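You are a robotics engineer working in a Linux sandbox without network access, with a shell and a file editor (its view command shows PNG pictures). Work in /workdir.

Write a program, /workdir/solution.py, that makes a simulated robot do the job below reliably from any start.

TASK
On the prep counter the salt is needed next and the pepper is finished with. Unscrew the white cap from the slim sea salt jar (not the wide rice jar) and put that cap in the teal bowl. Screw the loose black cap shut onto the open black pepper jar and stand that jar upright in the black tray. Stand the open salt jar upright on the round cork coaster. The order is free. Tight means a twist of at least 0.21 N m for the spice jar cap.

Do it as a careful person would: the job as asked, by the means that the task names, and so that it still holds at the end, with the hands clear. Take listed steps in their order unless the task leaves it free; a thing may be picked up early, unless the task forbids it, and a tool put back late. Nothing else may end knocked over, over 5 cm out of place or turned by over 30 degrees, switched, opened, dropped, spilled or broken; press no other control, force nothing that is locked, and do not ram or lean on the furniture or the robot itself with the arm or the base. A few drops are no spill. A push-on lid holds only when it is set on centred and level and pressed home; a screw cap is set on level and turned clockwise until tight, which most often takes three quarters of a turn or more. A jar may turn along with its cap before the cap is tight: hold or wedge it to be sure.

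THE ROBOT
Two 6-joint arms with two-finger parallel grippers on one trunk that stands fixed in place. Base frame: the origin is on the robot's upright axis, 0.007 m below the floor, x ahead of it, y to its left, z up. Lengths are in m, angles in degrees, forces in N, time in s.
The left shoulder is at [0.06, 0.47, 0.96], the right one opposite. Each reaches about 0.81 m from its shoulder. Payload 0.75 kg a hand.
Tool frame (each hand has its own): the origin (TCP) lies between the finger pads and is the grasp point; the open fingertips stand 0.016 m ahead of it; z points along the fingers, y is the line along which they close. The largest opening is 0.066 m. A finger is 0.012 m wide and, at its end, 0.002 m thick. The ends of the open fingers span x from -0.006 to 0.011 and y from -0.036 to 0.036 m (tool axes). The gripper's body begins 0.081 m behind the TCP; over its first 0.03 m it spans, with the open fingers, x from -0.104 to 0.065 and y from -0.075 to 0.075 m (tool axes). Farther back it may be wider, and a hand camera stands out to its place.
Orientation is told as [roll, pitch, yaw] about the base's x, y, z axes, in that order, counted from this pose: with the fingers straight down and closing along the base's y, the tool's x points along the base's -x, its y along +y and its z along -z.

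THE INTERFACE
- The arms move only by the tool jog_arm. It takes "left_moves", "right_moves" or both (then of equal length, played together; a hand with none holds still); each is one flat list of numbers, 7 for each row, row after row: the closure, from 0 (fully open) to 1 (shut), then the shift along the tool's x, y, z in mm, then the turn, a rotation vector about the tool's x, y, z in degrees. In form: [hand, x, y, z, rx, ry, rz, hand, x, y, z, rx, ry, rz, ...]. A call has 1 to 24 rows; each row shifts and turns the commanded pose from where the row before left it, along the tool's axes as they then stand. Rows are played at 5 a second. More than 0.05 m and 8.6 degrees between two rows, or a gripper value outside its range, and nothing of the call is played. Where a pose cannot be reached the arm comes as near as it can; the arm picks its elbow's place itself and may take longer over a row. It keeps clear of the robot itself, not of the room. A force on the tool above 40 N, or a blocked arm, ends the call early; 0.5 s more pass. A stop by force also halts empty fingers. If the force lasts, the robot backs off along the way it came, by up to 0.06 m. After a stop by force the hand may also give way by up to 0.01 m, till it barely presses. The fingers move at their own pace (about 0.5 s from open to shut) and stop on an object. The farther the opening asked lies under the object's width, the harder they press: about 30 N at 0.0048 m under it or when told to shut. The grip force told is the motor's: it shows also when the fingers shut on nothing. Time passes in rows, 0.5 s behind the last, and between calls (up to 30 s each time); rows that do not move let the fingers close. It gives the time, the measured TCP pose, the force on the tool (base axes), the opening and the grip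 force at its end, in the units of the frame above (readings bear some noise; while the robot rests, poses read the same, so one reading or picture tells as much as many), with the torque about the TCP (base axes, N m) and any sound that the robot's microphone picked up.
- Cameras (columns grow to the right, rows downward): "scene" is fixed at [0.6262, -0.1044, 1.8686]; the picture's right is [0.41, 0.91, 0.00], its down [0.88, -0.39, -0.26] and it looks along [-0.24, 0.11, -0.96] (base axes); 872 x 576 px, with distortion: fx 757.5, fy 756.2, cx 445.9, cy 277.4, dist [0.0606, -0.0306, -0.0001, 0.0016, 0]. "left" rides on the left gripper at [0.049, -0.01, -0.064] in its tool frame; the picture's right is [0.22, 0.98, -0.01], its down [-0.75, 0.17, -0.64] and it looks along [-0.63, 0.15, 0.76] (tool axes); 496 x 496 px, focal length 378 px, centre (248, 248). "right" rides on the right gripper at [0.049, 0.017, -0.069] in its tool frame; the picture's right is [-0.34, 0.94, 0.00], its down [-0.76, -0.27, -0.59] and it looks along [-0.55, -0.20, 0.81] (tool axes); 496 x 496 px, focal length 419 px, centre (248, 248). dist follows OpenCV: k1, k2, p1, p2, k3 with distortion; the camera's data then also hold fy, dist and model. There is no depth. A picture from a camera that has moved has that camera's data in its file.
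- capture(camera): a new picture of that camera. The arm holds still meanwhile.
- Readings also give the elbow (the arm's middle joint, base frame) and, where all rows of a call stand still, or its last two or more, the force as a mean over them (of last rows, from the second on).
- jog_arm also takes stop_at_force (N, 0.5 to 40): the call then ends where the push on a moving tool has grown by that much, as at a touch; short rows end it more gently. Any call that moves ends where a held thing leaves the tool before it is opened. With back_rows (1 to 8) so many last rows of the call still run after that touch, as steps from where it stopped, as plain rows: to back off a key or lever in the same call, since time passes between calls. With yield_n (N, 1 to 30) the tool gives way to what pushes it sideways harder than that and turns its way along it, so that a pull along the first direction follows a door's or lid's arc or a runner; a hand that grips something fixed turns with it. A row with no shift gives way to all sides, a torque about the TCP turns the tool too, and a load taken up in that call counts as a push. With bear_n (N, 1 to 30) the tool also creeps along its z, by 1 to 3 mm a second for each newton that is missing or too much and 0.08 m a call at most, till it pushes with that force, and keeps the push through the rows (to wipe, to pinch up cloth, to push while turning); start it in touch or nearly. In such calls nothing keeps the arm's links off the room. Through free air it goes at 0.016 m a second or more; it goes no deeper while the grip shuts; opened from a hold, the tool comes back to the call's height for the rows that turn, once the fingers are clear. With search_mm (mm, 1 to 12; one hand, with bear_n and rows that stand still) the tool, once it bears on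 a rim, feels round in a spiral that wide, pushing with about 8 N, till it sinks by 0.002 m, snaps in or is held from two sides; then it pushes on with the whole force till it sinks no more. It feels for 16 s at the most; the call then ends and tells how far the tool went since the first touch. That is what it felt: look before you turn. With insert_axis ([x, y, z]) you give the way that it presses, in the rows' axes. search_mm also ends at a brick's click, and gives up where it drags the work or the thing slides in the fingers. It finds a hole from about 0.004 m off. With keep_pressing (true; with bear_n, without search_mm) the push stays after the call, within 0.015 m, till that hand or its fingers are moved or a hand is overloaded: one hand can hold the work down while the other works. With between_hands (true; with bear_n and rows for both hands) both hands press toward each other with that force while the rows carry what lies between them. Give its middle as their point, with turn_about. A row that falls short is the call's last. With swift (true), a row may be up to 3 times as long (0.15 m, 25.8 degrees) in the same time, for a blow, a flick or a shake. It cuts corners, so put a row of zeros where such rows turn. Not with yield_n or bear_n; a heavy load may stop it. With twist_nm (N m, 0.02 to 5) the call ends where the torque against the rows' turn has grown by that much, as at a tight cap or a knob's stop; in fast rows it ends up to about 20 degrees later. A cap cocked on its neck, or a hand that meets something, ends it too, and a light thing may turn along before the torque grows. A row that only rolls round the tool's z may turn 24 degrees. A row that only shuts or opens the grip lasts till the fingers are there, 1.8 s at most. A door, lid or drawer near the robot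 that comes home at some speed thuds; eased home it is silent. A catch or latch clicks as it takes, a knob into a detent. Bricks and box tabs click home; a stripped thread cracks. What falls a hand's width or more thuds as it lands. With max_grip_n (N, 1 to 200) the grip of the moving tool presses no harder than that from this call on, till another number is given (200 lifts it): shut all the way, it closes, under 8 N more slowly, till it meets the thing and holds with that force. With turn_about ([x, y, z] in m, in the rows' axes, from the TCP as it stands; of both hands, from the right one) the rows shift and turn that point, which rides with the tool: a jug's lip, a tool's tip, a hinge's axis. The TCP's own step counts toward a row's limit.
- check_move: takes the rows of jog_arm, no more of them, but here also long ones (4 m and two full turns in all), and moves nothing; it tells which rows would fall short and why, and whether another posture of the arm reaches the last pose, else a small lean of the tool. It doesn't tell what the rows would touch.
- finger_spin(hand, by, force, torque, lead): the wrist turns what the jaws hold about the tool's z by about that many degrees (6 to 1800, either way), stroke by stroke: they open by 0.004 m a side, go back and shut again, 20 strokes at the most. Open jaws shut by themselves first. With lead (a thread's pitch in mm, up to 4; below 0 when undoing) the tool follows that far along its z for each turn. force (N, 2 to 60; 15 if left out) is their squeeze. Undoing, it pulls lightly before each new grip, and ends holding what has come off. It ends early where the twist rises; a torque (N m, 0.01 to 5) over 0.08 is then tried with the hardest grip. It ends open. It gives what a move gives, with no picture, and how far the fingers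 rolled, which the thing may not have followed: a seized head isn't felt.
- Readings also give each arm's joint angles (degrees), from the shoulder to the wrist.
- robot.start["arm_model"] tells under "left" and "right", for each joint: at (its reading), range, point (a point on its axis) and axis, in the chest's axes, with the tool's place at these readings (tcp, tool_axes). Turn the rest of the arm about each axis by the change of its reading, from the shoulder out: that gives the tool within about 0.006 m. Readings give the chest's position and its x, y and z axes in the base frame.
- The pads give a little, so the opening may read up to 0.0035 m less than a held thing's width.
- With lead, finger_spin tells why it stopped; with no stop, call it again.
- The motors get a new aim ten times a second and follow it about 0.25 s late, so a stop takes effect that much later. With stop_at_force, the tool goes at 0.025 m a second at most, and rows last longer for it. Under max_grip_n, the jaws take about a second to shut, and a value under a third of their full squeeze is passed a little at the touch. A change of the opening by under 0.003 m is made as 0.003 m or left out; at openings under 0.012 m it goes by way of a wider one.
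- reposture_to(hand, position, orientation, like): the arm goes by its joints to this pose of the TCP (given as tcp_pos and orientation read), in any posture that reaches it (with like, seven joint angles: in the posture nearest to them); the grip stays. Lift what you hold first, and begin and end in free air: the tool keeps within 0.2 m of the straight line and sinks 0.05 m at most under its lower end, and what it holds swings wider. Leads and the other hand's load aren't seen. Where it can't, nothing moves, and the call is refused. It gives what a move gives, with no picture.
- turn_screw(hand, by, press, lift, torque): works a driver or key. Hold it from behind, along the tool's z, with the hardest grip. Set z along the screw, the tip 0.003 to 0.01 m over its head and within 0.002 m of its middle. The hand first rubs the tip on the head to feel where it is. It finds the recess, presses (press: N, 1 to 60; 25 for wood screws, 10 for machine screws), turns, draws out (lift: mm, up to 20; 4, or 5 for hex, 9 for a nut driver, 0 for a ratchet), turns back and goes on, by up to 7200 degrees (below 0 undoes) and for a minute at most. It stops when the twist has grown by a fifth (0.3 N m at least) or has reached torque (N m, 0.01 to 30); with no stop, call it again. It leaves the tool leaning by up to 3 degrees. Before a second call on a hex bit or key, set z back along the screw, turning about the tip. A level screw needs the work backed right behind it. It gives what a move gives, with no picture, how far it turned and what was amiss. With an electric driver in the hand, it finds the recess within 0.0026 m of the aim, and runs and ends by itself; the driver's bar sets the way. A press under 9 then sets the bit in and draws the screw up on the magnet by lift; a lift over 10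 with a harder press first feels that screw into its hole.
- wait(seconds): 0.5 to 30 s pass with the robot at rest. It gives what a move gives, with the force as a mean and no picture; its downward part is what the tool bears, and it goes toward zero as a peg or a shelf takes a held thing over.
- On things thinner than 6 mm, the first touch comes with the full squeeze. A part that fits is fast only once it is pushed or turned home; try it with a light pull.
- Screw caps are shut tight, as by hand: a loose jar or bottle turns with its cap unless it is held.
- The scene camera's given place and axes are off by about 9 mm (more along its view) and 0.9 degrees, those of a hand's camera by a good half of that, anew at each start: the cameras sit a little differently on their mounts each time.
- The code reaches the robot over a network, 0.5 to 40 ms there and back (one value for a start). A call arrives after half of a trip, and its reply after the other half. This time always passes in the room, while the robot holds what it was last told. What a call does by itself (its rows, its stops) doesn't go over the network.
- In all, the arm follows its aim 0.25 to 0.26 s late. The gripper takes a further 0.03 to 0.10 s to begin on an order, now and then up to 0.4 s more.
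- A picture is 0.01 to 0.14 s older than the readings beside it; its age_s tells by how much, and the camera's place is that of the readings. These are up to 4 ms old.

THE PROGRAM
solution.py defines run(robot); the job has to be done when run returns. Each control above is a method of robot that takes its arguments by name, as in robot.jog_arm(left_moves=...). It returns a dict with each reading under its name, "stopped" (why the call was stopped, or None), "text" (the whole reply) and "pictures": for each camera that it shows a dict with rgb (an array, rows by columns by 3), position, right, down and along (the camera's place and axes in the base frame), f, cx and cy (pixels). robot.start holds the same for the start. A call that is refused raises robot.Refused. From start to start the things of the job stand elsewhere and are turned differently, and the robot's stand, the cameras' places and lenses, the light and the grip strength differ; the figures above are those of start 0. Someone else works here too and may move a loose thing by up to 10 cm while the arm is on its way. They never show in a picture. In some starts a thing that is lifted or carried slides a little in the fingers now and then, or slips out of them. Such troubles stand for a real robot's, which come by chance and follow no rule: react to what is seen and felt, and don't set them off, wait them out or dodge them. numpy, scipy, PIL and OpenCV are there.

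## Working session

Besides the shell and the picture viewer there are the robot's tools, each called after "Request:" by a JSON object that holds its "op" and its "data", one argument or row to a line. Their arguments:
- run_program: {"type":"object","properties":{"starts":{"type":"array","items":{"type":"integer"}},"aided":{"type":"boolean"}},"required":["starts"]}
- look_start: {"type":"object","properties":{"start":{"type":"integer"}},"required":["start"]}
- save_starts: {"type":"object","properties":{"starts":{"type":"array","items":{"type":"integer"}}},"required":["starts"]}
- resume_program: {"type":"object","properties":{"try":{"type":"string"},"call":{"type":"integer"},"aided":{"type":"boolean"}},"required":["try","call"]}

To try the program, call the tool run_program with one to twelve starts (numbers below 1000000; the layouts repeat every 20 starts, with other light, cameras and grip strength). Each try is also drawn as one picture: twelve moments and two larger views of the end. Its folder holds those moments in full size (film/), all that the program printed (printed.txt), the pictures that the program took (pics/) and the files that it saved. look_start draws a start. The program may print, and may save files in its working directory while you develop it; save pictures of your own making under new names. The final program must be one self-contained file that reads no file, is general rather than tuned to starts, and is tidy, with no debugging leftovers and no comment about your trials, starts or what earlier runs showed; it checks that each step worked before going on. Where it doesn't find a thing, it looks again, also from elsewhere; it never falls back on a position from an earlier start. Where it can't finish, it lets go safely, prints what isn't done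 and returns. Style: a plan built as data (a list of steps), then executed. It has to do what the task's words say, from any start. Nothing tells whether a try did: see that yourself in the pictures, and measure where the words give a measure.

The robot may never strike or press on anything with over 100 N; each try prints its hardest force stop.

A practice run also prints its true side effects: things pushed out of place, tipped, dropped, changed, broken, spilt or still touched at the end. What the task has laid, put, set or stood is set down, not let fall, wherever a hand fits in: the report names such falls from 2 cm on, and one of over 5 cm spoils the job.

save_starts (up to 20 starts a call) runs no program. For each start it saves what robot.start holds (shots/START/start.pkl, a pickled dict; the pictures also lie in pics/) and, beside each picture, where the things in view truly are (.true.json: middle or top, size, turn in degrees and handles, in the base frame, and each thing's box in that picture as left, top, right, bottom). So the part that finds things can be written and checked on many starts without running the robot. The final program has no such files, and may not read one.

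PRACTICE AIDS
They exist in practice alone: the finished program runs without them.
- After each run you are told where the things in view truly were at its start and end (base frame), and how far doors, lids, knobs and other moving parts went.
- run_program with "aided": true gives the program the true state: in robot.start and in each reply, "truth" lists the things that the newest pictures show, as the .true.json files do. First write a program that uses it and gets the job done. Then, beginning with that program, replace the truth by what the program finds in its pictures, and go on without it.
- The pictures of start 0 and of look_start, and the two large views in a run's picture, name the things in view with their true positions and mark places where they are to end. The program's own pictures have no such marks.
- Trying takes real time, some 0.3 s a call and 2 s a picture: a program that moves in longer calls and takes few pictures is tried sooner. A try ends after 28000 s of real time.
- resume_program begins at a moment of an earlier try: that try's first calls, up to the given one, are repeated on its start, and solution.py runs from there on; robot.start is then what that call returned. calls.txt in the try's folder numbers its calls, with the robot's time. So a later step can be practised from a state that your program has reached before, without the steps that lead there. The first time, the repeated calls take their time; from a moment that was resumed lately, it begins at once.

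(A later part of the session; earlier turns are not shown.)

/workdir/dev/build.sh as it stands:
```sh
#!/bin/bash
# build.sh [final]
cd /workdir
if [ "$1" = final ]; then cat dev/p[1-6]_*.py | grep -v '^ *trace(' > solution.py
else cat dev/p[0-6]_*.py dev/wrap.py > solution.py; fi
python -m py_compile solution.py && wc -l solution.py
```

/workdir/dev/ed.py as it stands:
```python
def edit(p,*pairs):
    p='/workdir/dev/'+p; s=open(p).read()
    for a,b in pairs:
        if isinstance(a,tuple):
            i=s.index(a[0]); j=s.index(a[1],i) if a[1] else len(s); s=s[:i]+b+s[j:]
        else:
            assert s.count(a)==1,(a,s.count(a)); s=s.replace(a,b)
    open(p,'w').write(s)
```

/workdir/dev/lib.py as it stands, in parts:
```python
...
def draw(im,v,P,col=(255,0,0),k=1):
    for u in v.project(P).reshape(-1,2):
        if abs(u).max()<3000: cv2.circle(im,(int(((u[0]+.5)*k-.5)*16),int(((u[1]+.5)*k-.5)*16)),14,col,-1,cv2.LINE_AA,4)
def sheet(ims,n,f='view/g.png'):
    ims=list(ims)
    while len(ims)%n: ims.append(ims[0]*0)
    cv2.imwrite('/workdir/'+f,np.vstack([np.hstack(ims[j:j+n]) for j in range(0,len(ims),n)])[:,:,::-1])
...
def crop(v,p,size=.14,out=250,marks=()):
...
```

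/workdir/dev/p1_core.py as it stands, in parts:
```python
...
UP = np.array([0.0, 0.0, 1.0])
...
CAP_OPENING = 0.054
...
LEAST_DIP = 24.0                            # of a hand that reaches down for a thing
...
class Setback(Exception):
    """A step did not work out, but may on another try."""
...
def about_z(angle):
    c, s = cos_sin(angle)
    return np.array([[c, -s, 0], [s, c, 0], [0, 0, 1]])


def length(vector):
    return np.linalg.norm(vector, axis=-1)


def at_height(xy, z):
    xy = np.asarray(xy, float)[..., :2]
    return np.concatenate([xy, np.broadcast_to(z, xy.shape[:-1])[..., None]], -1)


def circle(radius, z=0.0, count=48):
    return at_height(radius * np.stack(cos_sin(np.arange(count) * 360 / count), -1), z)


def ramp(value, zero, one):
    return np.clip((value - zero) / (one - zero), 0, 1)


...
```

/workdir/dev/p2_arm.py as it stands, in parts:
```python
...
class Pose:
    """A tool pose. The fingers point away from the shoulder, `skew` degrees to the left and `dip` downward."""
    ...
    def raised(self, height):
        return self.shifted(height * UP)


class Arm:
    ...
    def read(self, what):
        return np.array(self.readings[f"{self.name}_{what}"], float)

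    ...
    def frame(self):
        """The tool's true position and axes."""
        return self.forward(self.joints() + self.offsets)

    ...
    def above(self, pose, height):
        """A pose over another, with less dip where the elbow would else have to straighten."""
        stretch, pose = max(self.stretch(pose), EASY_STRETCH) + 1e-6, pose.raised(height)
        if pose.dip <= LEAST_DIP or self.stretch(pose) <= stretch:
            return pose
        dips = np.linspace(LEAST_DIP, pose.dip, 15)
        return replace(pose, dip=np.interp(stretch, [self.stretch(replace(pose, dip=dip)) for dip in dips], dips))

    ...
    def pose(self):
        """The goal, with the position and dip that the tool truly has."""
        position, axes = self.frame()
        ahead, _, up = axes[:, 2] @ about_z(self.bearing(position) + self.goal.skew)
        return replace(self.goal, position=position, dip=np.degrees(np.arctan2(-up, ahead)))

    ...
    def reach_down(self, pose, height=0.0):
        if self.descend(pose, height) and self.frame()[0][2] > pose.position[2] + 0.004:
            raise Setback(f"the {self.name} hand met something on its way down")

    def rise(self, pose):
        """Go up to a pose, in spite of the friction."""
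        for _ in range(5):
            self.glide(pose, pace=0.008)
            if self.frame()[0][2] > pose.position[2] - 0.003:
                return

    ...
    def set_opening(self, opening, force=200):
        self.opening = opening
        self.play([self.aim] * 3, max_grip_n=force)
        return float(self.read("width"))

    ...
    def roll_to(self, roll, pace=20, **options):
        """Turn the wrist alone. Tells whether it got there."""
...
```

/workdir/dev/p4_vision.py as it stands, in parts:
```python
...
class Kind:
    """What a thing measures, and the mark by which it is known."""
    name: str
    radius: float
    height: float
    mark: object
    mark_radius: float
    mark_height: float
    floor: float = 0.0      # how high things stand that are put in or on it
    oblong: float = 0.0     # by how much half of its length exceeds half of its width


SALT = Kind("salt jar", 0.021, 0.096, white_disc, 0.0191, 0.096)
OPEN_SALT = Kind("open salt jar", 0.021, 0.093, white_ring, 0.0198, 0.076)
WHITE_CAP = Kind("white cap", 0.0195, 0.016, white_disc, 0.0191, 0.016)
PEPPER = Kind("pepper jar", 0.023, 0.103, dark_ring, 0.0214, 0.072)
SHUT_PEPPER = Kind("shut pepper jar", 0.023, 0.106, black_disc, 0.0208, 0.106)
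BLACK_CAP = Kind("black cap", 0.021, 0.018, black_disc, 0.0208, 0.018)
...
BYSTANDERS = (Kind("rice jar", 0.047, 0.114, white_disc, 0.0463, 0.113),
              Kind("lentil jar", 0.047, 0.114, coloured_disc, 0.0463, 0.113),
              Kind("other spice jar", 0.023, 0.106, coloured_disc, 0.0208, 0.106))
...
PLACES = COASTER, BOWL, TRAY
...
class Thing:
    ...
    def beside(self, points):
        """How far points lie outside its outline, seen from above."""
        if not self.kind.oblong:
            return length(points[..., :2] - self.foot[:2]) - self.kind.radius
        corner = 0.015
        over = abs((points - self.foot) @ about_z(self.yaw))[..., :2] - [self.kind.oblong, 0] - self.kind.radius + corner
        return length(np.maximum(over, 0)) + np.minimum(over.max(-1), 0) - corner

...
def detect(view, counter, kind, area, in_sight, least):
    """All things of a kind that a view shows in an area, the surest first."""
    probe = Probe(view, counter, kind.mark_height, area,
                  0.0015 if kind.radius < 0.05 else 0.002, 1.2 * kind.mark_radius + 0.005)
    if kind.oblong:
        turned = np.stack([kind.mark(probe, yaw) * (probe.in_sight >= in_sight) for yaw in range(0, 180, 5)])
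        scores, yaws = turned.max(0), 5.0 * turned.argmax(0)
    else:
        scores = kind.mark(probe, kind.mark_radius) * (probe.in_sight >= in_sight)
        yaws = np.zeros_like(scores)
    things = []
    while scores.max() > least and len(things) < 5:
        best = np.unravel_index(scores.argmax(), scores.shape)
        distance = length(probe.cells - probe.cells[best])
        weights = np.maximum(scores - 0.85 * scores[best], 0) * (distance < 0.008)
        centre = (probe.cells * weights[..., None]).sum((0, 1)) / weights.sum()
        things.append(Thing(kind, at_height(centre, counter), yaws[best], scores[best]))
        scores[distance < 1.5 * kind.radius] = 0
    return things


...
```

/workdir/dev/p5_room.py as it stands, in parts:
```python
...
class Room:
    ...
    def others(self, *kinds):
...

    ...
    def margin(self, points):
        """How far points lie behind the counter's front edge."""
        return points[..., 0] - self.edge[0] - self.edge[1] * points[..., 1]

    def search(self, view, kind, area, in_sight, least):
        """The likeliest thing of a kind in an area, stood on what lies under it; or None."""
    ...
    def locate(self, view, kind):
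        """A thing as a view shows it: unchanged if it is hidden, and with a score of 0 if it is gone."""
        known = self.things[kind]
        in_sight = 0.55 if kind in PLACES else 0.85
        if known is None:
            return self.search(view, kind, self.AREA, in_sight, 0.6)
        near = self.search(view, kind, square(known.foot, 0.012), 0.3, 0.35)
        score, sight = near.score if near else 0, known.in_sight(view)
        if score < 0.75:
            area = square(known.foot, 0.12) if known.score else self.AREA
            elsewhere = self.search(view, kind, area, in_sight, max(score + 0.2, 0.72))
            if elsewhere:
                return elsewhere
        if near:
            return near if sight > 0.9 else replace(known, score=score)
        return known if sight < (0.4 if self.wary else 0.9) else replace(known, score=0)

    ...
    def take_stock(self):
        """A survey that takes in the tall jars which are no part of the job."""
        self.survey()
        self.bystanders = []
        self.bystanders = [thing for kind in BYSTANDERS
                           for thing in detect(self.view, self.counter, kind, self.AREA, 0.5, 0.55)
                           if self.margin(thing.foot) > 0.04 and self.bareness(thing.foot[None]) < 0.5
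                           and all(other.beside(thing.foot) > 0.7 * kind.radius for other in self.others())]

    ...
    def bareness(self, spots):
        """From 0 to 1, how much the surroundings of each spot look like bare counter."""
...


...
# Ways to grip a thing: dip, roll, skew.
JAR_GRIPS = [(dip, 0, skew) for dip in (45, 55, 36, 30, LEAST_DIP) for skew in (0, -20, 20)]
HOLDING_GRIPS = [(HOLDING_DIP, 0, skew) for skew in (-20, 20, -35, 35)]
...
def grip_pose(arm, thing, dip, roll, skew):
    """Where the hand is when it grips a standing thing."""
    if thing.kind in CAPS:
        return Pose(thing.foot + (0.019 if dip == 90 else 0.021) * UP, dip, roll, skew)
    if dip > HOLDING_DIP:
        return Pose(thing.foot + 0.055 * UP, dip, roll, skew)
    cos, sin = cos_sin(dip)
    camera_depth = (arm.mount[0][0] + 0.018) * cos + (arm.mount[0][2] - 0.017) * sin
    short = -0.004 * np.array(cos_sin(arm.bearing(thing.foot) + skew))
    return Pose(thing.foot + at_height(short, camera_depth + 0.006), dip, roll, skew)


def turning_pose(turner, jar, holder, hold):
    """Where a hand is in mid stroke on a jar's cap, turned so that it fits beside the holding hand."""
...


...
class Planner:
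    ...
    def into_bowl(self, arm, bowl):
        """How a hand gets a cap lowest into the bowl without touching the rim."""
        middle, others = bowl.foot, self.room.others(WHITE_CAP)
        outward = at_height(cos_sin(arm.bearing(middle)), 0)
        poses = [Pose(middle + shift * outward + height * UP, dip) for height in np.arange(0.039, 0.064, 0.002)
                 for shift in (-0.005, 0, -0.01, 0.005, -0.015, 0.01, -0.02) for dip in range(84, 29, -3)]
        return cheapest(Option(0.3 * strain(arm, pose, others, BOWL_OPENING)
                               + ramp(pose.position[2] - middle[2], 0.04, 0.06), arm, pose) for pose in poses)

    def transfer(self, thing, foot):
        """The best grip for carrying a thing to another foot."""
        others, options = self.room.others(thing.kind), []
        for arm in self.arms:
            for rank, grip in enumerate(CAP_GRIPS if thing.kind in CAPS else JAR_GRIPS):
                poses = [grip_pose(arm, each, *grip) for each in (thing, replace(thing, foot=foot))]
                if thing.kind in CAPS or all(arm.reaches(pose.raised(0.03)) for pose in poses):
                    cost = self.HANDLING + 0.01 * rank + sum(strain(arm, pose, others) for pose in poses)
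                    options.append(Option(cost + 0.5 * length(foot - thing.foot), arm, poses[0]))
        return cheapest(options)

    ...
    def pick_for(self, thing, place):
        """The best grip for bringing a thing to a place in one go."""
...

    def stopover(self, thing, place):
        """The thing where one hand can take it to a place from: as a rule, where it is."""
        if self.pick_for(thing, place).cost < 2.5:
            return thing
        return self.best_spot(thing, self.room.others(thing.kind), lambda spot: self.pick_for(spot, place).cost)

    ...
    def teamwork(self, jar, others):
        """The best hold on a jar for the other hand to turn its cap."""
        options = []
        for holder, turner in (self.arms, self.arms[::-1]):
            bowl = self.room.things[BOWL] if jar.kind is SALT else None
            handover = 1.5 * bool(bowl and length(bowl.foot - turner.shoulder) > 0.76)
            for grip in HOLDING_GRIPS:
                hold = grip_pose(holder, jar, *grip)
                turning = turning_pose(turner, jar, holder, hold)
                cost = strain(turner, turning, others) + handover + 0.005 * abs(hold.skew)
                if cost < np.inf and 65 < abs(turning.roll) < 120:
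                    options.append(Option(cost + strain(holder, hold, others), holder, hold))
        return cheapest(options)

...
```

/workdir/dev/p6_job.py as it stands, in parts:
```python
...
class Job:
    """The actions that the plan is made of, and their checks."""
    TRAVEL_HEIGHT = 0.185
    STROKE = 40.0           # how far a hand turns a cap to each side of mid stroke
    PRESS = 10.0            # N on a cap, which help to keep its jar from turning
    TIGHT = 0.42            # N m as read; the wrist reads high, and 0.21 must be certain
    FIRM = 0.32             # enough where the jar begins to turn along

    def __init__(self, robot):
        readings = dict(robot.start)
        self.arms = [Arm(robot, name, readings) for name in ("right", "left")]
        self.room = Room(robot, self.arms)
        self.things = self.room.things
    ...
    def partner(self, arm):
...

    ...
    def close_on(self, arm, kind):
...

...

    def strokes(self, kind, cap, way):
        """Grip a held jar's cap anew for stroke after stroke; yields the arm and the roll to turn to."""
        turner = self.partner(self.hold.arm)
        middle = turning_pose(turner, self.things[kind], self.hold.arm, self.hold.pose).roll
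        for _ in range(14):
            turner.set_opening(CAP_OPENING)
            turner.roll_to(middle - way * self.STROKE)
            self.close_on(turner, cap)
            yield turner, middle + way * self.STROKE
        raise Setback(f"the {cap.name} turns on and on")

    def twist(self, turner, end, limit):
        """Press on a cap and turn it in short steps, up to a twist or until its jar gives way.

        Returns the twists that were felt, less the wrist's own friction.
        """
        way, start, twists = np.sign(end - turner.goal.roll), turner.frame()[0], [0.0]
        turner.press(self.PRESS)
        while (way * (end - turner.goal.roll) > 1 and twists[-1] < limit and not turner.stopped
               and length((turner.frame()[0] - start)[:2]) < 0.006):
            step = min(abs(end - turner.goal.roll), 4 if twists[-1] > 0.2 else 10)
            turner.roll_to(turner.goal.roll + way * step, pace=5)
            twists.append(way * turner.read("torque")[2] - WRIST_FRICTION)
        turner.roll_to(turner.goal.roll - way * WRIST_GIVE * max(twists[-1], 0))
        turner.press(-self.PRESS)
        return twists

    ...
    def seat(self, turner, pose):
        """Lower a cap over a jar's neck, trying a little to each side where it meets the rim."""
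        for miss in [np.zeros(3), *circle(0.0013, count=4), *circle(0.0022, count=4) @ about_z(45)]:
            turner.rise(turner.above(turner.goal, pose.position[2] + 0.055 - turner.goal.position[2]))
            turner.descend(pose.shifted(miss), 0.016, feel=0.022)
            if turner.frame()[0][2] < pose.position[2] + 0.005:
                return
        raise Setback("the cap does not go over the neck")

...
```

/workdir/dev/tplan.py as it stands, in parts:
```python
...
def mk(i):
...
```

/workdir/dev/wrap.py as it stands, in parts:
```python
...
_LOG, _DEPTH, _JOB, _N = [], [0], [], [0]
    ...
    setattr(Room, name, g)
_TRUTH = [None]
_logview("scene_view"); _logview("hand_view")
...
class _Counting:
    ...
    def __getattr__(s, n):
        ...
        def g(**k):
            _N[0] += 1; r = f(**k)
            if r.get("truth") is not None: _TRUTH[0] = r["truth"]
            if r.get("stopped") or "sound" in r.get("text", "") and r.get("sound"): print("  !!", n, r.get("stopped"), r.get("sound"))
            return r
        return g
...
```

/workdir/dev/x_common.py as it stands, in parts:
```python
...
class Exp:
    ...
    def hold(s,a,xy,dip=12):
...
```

```bash
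cd /workdir && grep -c '!!' runs/025_start*/printed.txt; python - <<'EOF'
exec(open('/workdir/dev/ed.py').read())
edit('p5_room.py',
('Pose(thing.foot + 0.055 * UP, dip, roll, skew)','Pose(thing.foot + 0.6 * thing.kind.height * UP, dip, roll, skew)'),
('np.arange(0.039, 0.064, 0.002)','np.arange(0.035, 0.064, 0.002)'),
('ramp(pose.position[2] - middle[2], 0.04, 0.06)','50 * (pose.position[2] - middle[2] - 0.035)'),
('''            handover = 1.5 * bool(bowl and length(bowl.foot - turner.shoulder) > 0.76)
''','''            handover = min(self.into_bowl(turner, bowl).cost, 4) if bowl else 0
'''),
('''        if self.pick_for(thing, place).cost < 2.5:
            return thing
''','''        if self.pick_for(thing, place).cost < 3.5:
            return thing
'''))
edit('p6_job.py',
(('    def strokes(','    def twist('),'''    def strokes(self, kind, cap, way):
        """Grip a held jar's cap anew for stroke after stroke; yields the arm and the roll to turn to."""
        turner = self.partner(self.hold.arm)
        middle = turning_pose(turner, self.things[kind], self.hold.arm, self.hold.pose)
        first = Pose(at_height(turner.goal.position, middle.position[2]), 90, middle.roll - way * self.STROKE)
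        for count in range(14):
            start = first.raised(-way * self.LEAD * min(count, 5))
            turner.set_opening(CAP_OPENING)
            turner.roll_to(start.roll)
            if turner.frame()[0][2] < start.position[2] - 0.003:
                turner.rise(turner.above(start, 0.01))
                turner.reach_down(start)
            self.close_on(turner, cap)
            yield turner, middle.roll + way * self.STROKE
        raise Setback(f"the {cap.name} turns on and on")

'''),
('''    PRESS = 10.0 ''','''    LEAD = 0.0007           # how far the thread carries a cap in a stroke
    PRESS = 10.0 '''),
('[np.zeros(3), *circle(0.0013, count=4), *circle(0.0022, count=4) @ about_z(45)]','[np.zeros(3), *circle(0.0013, count=6)]'))
EOF
cat > dev/t.py <<'EOF'
exec(open('dev/tplan.py').read().split('def one')[0])
ims=[]
for i in (4,7,13,1):
    j=mk(i); r=j.room; im=r.view.rgb.copy()
    for b in r.bystanders: print(i,b.kind.name,b.foot,b.score); draw(im,r.view,b.foot+circle(b.kind.radius,b.kind.height))
    ims.append(cv2.resize(im,(900,600)))
sheet(ims,2)
EOF
python dev/t.py; python dev/tplan.py
```

```text
runs/025_start11/printed.txt:0
runs/025_start2/printed.txt:0
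4 rice jar [ 0.6  -0.13  0.91] 1.0
4 lentil jar [ 0.58 -0.23  0.91] 0.9440293580262468
4 other spice jar [ 0.66 -0.05  0.91] 0.9668004463116328
7 rice jar [0.67 0.06 0.9 ] 1.0
7 lentil jar [ 0.68 -0.04  0.9 ] 0.8909112249429423
7 other spice jar [0.71 0.15 0.9 ] 0.9583333333333334
7 other spice jar [0.63 0.15 0.9 ] 0.7665135264396667
13 rice jar [ 0.62 -0.07  0.91] 1.0
13 lentil jar [ 0.66 -0.17  0.91] 0.6251891040165297
13 other spice jar [0.6  0.02 0.91] 0.7716302076975504
1 rice jar [ 0.62 -0.16  0.91] 1.0
1 lentil jar [ 0.63 -0.27  0.91] 0.9488130112489065
1 other spice jar [ 0.6  -0.07  0.91] 1.0
1 other spice jar [ 0.68 -0.08  0.91] 1.0
 0 l55/-20=0.6 S[39. 14.]r12/-20=1.4 st0.531 | Bl60/0=1.2 h43 | K l36/20=1.1 | r70/0=0.7 Cr90/120=0.0 r45/-20=0.5 P[ 42. -15.]l12/20=0.3 | T l30/20=1.3 t6 b3
 1 l45/20=0.7 S[38. 12.]r12/-20=1.8 st0.531 | Bl51/0=1.7 h51 | K r30/20=0.7 | r90/-60=0.6 Cr90/155=0.0 r45/-20=0.7 P[ 36. -13.]l12/20=0.1 | T l36/20=1.0 t7 b4
 2 S[37. 6.]r12/-35=1.9 st0.568 | Bl57/0=1.4 h45 | K r45/-20=0.6 | r90/90=0.7 Cr90/120=0.0 r45/-20=0.6 P[ 39. -15.]l12/20=0.1 | T l36/20=1.7 t8 b5
 3 l45/-20=0.6 S[39. 15.]r12/-20=0.9 st0.520 | Bl63/0=0.8 h35 | K l24/20=1.0 | r90/90=0.6 Cr90/90=0.0 P[ 38. -19.]l12/20=0.3 | T l24/-20=1.6 t6 b4
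 4 r45/-20=0.5 S[30. 2.]r12/-20=2.2 st0.572 | Bl51/0=1.6 h51 | K r45/-20=2.4 | r70/-30=0.7 Cr90/155=0.0 r45/-20=0.6 P[ 38. -15.]l12/20=0.1 | T l30/-20=0.9 t4 b3
 5 r45/0=0.5 S[36. 9.]r12/-20=0.9 st0.540 | Bl63/0=0.7 h35 | K r45/0=0.6 | r70/0=0.7 Cr90/120=0.0 r45/-20=0.6 P[ 39. -15.]l12/20=0.1 | T l36/-20=1.5 t8 b4
 6 l55/0=0.7 S[33. 0.]r12/-20=2.6 st0.592 | Bl54/0=1.6 h51 | K r45/-20=0.6 | r90/90=0.6 Cr90/90=0.0 r45/-20=0.6 P[ 39. -15.]l12/20=0.1 | T r36/20=0.8 t6 b3
 7 l55/-20=0.6 S[38. 14.]r12/-20=0.9 st0.518 | Bl63/0=0.8 h35 | K l24/-20=2.4 | r60/-30=0.8 Cr90/90=0.0 P[ 42. -14.]l12/20=0.3 | T l30/20=1.2 t6 b4
 8 l45/20=0.6 S[32. 18.]r12/-20=1.1 st0.457 | Bl60/0=1.0 h39 | K r24/-20=0.8 | r90/-90=0.6 Cr90/90=0.0 r45/-20=0.6 P[ 39. -15.]l12/20=0.1 | T l30/20=1.0 t7 b4
 9 r30/-20=0.8 S[30. 3.]r12/-35=1.1 st0.552 | Bl63/0=0.7 h35 | K r55/0=0.9 | r70/-30=0.7 Cr90/155=0.0 r45/-20=0.6 P[ 33. -18.]l12/20=0.1 | T l30/-20=1.0 t8 b3
10 S[39. 11.]r12/-20=1.0 st0.546 | Bl63/0=0.6 h35 | K l55/-20=0.7 | r90/90=0.6 Cr90/155=0.0 r45/-20=0.6 P[ 36. -16.]l12/20=0.1 | T l30/20=1.1 t9 b4
11 l55/-20=0.6 S[38. 5.]r12/-20=2.6 st0.580 | Bl45/0=1.8 h55 | K r55/0=0.6 | r70/-30=0.7 Cr90/90=0.0 r45/-20=0.6 P[ 39. -15.]l12/20=0.1 | T l30/20=1.1 t9 b5
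12 l45/20=0.6 S[42. 15.]r12/-20=1.6 st0.539 | Bl54/0=1.4 h47 | K l45/20=0.6 | r60/-30=0.8 Cr90/120=0.0 r45/-20=0.5 P[ 41. -15.]l12/20=0.1 | T l24/-20=1.1 t7 b4
13 S[35. 9.]r12/-20=1.0 st0.539 | Bl63/0=0.8 h35 | K l30/20=1.5 | r70/0=0.7 Cr90/90=0.0 r45/20=0.6 P[ 34. -18.]l12/20=0.1 | T l30/20=1.4 t8 b3
14 r45/-20=0.6 S[32. 5.]r12/-20=1.7 st0.550 | Bl54/0=1.5 h47 | K r45/-20=0.6 | r60/-30=0.7 Cr90/120=0.0 r45/-20=0.6 P[ 33. -18.]l12/20=0.1 | T l24/20=1.0 t11 b6
15 l45/-20=0.6 S[39. 14.]r12/-20=2.0 st0.525 | Bl42/0=1.9 h57 | K l24/20=0.9 | r50/-30=0.9 Cr90/90=0.0 P[ 43. -18.]l12/20=0.5 | T l24/-20=2.3 t13 b4
16 r45/-20=0.7 S[33. 9.]r12/-20=1.3 st0.525 | Bl63/0=1.2 h41 | K r45/20=0.6 | r50/30=1.4 Cl90/-60=0.4 r45/20=0.7 P[33. 9.]r12/-20=0.1 | T l45/-20=0.7 t16 b6
17 S[43. 13.]r12/-20=2.1 st0.564 | Bl51/0=1.6 h51 | K r36/-20=1.2 | r90/90=0.6 Cr90/90=0.0 r45/-20=0.6 P[ 36. -16.]l12/20=0.1 | T l30/20=1.1 t7 b4
18 r45/-20=0.6 S[34. 9.]r12/-20=1.9 st0.531 | Bl48/0=1.7 h53 | K r45/-20=0.6 | r90/90=0.9 Cr90/90=0.0 r45/-20=0.6 P[ 36. -16.]l12/20=0.1 | T l24/20=1.1 t12 b6
19 r45/20=0.6 S[30. -1.]r12/-20=2.2 st0.593 | Bl63/0=0.8 h35 | K r55/20=0.8 | r90/90=0.5 Cr90/155=0.0 r45/-20=0.6 P[ 39. -15.]l12/20=0.1 | T r45/20=0.7 t6 b4
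```

View /workdir/view/g.png

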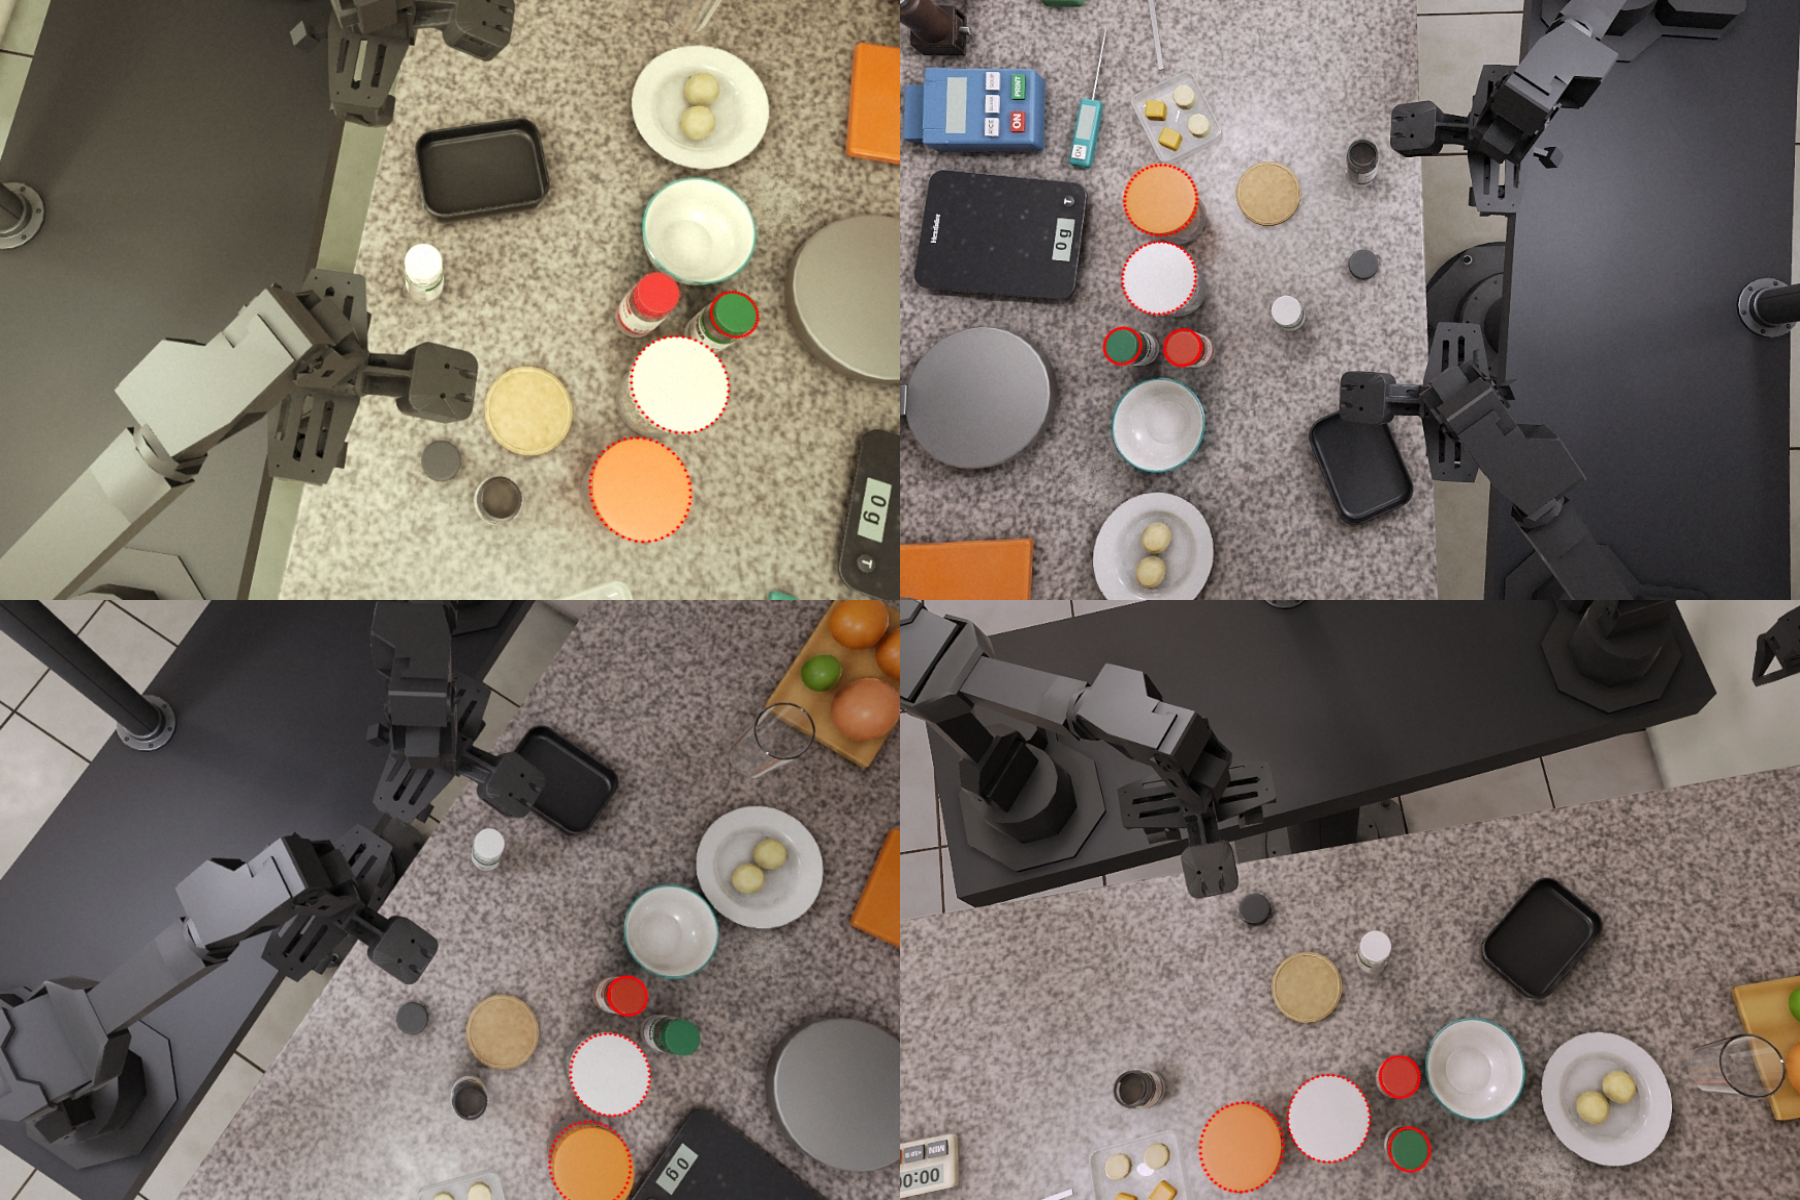

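```bash
cd /workdir && cat > dev/t.py <<'EOF'
exec(open('dev/tplan.py').read().split('def one')[0])
def f(i):
    j=mk(i); r=j.room; r.bystanders=[]; out=[]; ims=[]
    for kind in BYSTANDERS:
        for b in detect(r.view,r.counter,kind,r.AREA,.5,.45):
            if r.margin(b.foot)>.04 and all(o.beside(b.foot)>.7*kind.radius for o in r.others()):
                out.append(f"{kind.name[0]}{b.foot[:2]*100} {b.score:.2f}/{r.bareness(b.foot[None])[0]:.1f}")
                if kind.name[0]=='o' or b.score<.8:
                    im=crop(r.view,b.foot+kind.height*UP,.14,100); cv2.putText(im,f'{i} {b.score:.2f} {r.bareness(b.foot[None])[0]:.1f}',(0,12),0,.42,(255,255,0),1); ims.append((b.score,im))
    return f'{i} '+' '.join(out),ims
np.set_printoptions(precision=0)
R=Pool(2).map(f,range(40)); sheet([m for s,m in sorted(sum([x[1] for x in R],[]),key=lambda e:e[0])],16)
EOF
python dev/t.py
```

```text
(no output)
```

View /workdir/view/g.png

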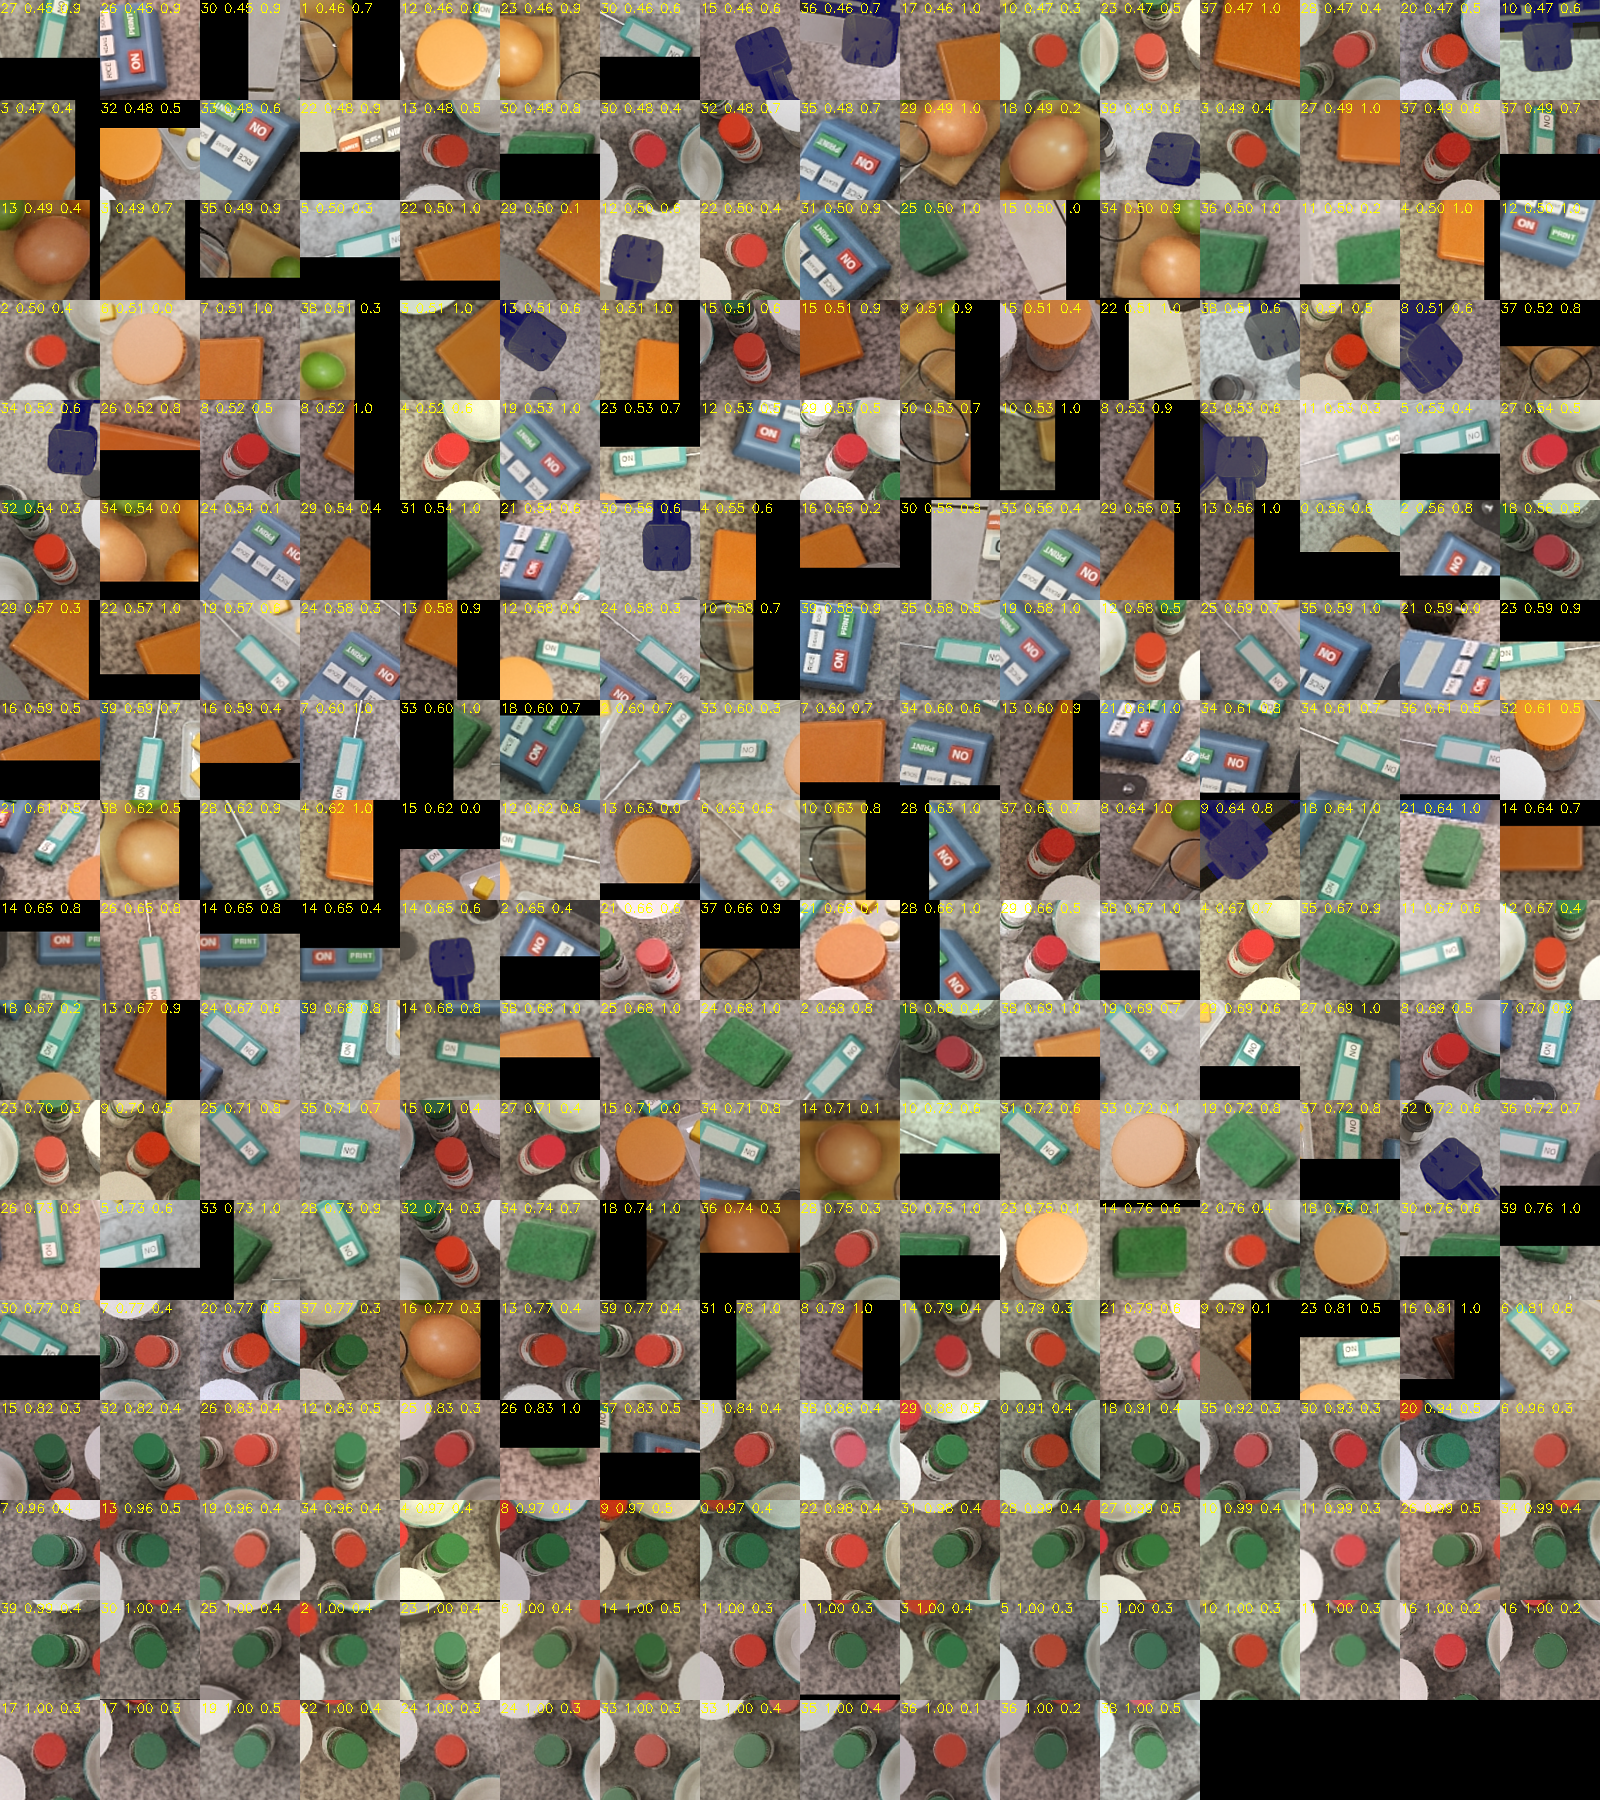

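```bash
cd /workdir && python - <<'EOF'
exec(open('/workdir/dev/ed.py').read())
edit('p5_room.py',
('self.bareness(thing.foot[None]) < 0.5','self.bareness(thing.foot[None]) < 0.8'),
('JAR_GRIPS = [(dip, 0, skew) for dip in (45, 55, 36, 30, LEAST_DIP) for skew in (0, -20, 20)]','JAR_GRIPS = [(dip, 0, skew) for dip in (45, 55, 36, 30, 66, LEAST_DIP) for skew in (0, -20, 20, -40, 40)]'),
('0.01 * rank','0.007 * rank'))
edit('p4_vision.py',('len(things) < 5','len(things) < 8'))
edit('wrap.py',('''            if r.get("stopped") or "sound" in r.get("text", "") and r.get("sound"): print("  !!", n, r.get("stopped"), r.get("sound"))
''','''            extra = [l for l in r.get("text", "").split("\\n") if l.strip() and not l.startswith(("t:", "left_", "right_", "chest", "truth"))]
            for l in extra:
                _SEEN[l[:25]] = _SEEN.get(l[:25], 0) + 1
            extra = [l[:300] for l in extra if _SEEN[l[:25]] < 6]
            if r.get("stopped") or extra: print("  !!", _N[0], n, r.get("stopped"), extra)
'''),('_TRUTH = [None]','_TRUTH = [None]; _SEEN = {}'))
EOF
python dev/tplan.py; dev/build.sh
```

```text
 0 l55/-20=0.6 S[39. 14.]r12/-20=1.4 st0.531 | Bl60/0=1.2 h43 | K l36/20=1.1 | r70/0=0.7 Cr90/120=0.0 r45/-20=0.5 P[ 42. -15.]l12/20=0.3 | T l30/20=1.4 t7 b4
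 1 l45/20=0.7 S[38. 12.]r12/-20=1.8 st0.531 | Bl51/0=1.7 h51 | K r36/20=0.8 | r90/-60=0.6 Cr90/155=0.0 r45/-20=0.6 P[ 36. -15.]l12/20=0.1 | T l36/20=1.1 t8 b4
 2 S[37. 6.]r12/-35=1.9 st0.568 | Bl57/0=1.4 h45 | K r45/-20=0.6 | r70/0=0.7 Cr90/120=0.0 r45/-20=0.6 P[ 39. -15.]l12/20=0.1 | T l36/20=1.7 t11 b7
 3 l45/-20=0.6 S[39. 15.]r12/-20=0.9 st0.520 | Bl63/0=0.8 h35 | K l24/20=1.1 | r90/90=0.6 Cr90/90=0.0 P[ 38. -19.]l12/20=0.3 | T l24/-20=1.6 t8 b4
 4 r45/-20=0.5 S[30. 2.]r12/-20=2.2 st0.572 | Bl51/0=1.6 h51 | K r55/-40=1.2 | r70/-30=0.6 Cr90/155=0.0 r45/-20=0.6 P[ 38. -15.]l12/20=0.1 | T l30/-20=0.9 t6 b4
 5 r45/0=0.5 S[36. 9.]r12/-20=0.9 st0.540 | Bl63/0=0.7 h35 | K r45/0=0.6 | r70/0=0.7 Cr90/120=0.0 r45/-20=0.6 P[ 39. -15.]l12/20=0.1 | T l36/-20=1.5 t9 b5
 6 l55/0=0.7 S[33. 0.]r12/-20=2.6 st0.592 | Bl54/0=1.6 h51 | K r45/-20=0.6 | r90/90=0.6 Cr90/90=0.0 r45/-20=0.6 P[ 39. -15.]l12/20=0.1 | T r36/20=0.8 t8 b4
 7 l55/-20=0.6 S[38. 14.]r12/-20=0.9 st0.518 | Bl63/0=0.8 h35 | K r36/40=1.6 | r60/-30=0.7 Cr90/90=0.0 P[ 42. -14.]l12/20=0.3 | T l30/20=1.2 t7 b5
 8 l45/20=0.6 S[32. 18.]r12/-20=1.1 st0.457 | Bl60/0=1.0 h39 | K r24/-20=0.9 | r90/-120=0.6 Cr90/90=0.0 r45/-20=0.6 P[ 38. -13.]l12/20=0.1 | T l30/20=0.9 t8 b4
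 9 l45/40=1.2 S[45. 9.]r12/20=2.1 st0.592 | Bl63/0=0.7 h35 | K r55/0=2.4 | there is no room to handle the black cap t16 b5
10 S[39. 11.]r12/-20=1.0 st0.546 | Bl63/0=0.6 h35 | K l55/-20=0.7 | r90/90=0.6 Cr90/155=0.0 r45/-20=0.6 P[ 36. -16.]l12/20=0.1 | T l30/20=1.1 t10 b6
11 l55/-20=0.6 S[38. 5.]r12/-20=2.6 st0.580 | Bl45/0=1.8 h55 | K r55/0=0.6 | r70/-30=0.7 Cr90/90=0.0 r45/-20=0.6 P[ 39. -15.]l12/20=0.1 | T l30/20=1.1 t8 b6
12 l45/20=0.6 S[42. 15.]r12/-20=1.6 st0.539 | Bl54/0=1.4 h47 | K l45/20=0.6 | r60/-30=0.7 Cr90/120=0.0 r45/-20=0.5 P[ 41. -15.]l12/20=0.1 | T l24/-20=1.2 t7 b5
13 S[35. 9.]r12/-20=1.0 st0.539 | Bl63/0=0.8 h35 | K r24/-40=1.1 | r70/0=0.6 Cr90/90=0.0 r45/20=0.6 P[ 34. -18.]l12/20=0.1 | T l30/20=1.4 t8 b4
14 r45/-20=0.5 S[32. 5.]r12/-20=1.7 st0.550 | Bl54/0=1.5 h47 | K r45/-40=0.7 | there is no room to handle the pepper jar t11 b12
15 l45/-20=0.6 S[39. 14.]r12/-20=2.0 st0.525 | Bl42/0=1.9 h57 | K l24/20=1.0 | r50/-30=0.8 Cr90/90=0.0 P[ 43. -18.]l12/20=0.5 | T l24/-20=2.3 t12 b5
16 r45/-20=0.7 S[33. 9.]r12/-20=1.3 st0.525 | Bl63/0=1.2 h41 | K r45/20=0.6 | r50/30=1.4 Cl90/-60=0.4 r45/20=0.7 P[33. 9.]r12/-20=0.1 | T l45/-40=0.6 t17 b7
17 S[43. 13.]r12/-20=2.1 st0.564 | Bl51/0=1.6 h51 | K r36/-20=1.2 | r90/90=0.6 Cr90/90=0.0 r45/-20=0.6 P[ 36. -16.]l12/20=0.1 | T l30/20=1.1 t8 b4
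18 r45/-20=0.6 S[34. 9.]r12/-20=1.9 st0.531 | Bl48/0=1.7 h53 | K r45/-20=0.6 | r90/90=0.9 Cr90/90=0.0 r45/-20=0.6 P[ 36. -16.]l12/20=0.1 | T l30/-20=1.1 t14 b8
19 r45/20=0.6 S[30. -1.]r12/-20=2.2 st0.593 | Bl63/0=0.8 h35 | K r55/20=0.8 | r90/90=0.5 Cr90/155=0.0 r45/-20=0.6 P[ 39. -15.]l12/20=0.1 | T r45/20=0.7 t8 b6
1706 solution.py
```

```bash
cd /workdir && python - <<'EOF'
exec(open('/workdir/dev/ed.py').read())
edit('p5_room.py',
('detect(self.view, self.counter, kind, self.AREA, 0.5, 0.55)','detect(self.view, self.counter, kind, self.AREA, kind.least_sight, 0.55)'),
('''        known = self.things[kind]
        in_sight = 0.55 if kind in PLACES else 0.85
''','''        known = self.things[kind]
'''),
('self.search(view, kind, self.AREA, in_sight, 0.6)','self.search(view, kind, self.AREA, kind.least_sight, 0.6)'),
('self.search(view, kind, area, in_sight, max(score + 0.2, 0.72))','self.search(view, kind, area, kind.least_sight, max(score + 0.2, 0.72))'))
edit('p4_vision.py',('''its width

''','''its width

    @property
    def least_sight(self):
        """How much of its outline has to show for it to be known at a new place."""
        return 0.85 if self.radius < 0.03 else 0.55

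'''))
EOF
python dev/tplan.py | sed -n '10p;15p'; dev/build.sh
```

```text
 9 r30/-20=0.8 S[30. 3.]r12/-35=1.1 st0.552 | Bl63/0=0.7 h35 | K r66/0=0.8 | r70/-30=0.7 Cr90/155=0.0 r45/-20=0.6 P[ 33. -18.]l12/20=0.1 | T l30/-20=1.0 t9 b3
14 r45/-20=0.5 S[32. 5.]r12/-20=1.7 st0.550 | Bl54/0=1.5 h47 | K r45/-20=0.6 | r60/-30=0.7 Cr90/120=0.0 r45/-20=0.6 P[ 33. -18.]l12/20=0.1 | T l30/20=1.0 t11 b10
1710 solution.py
```

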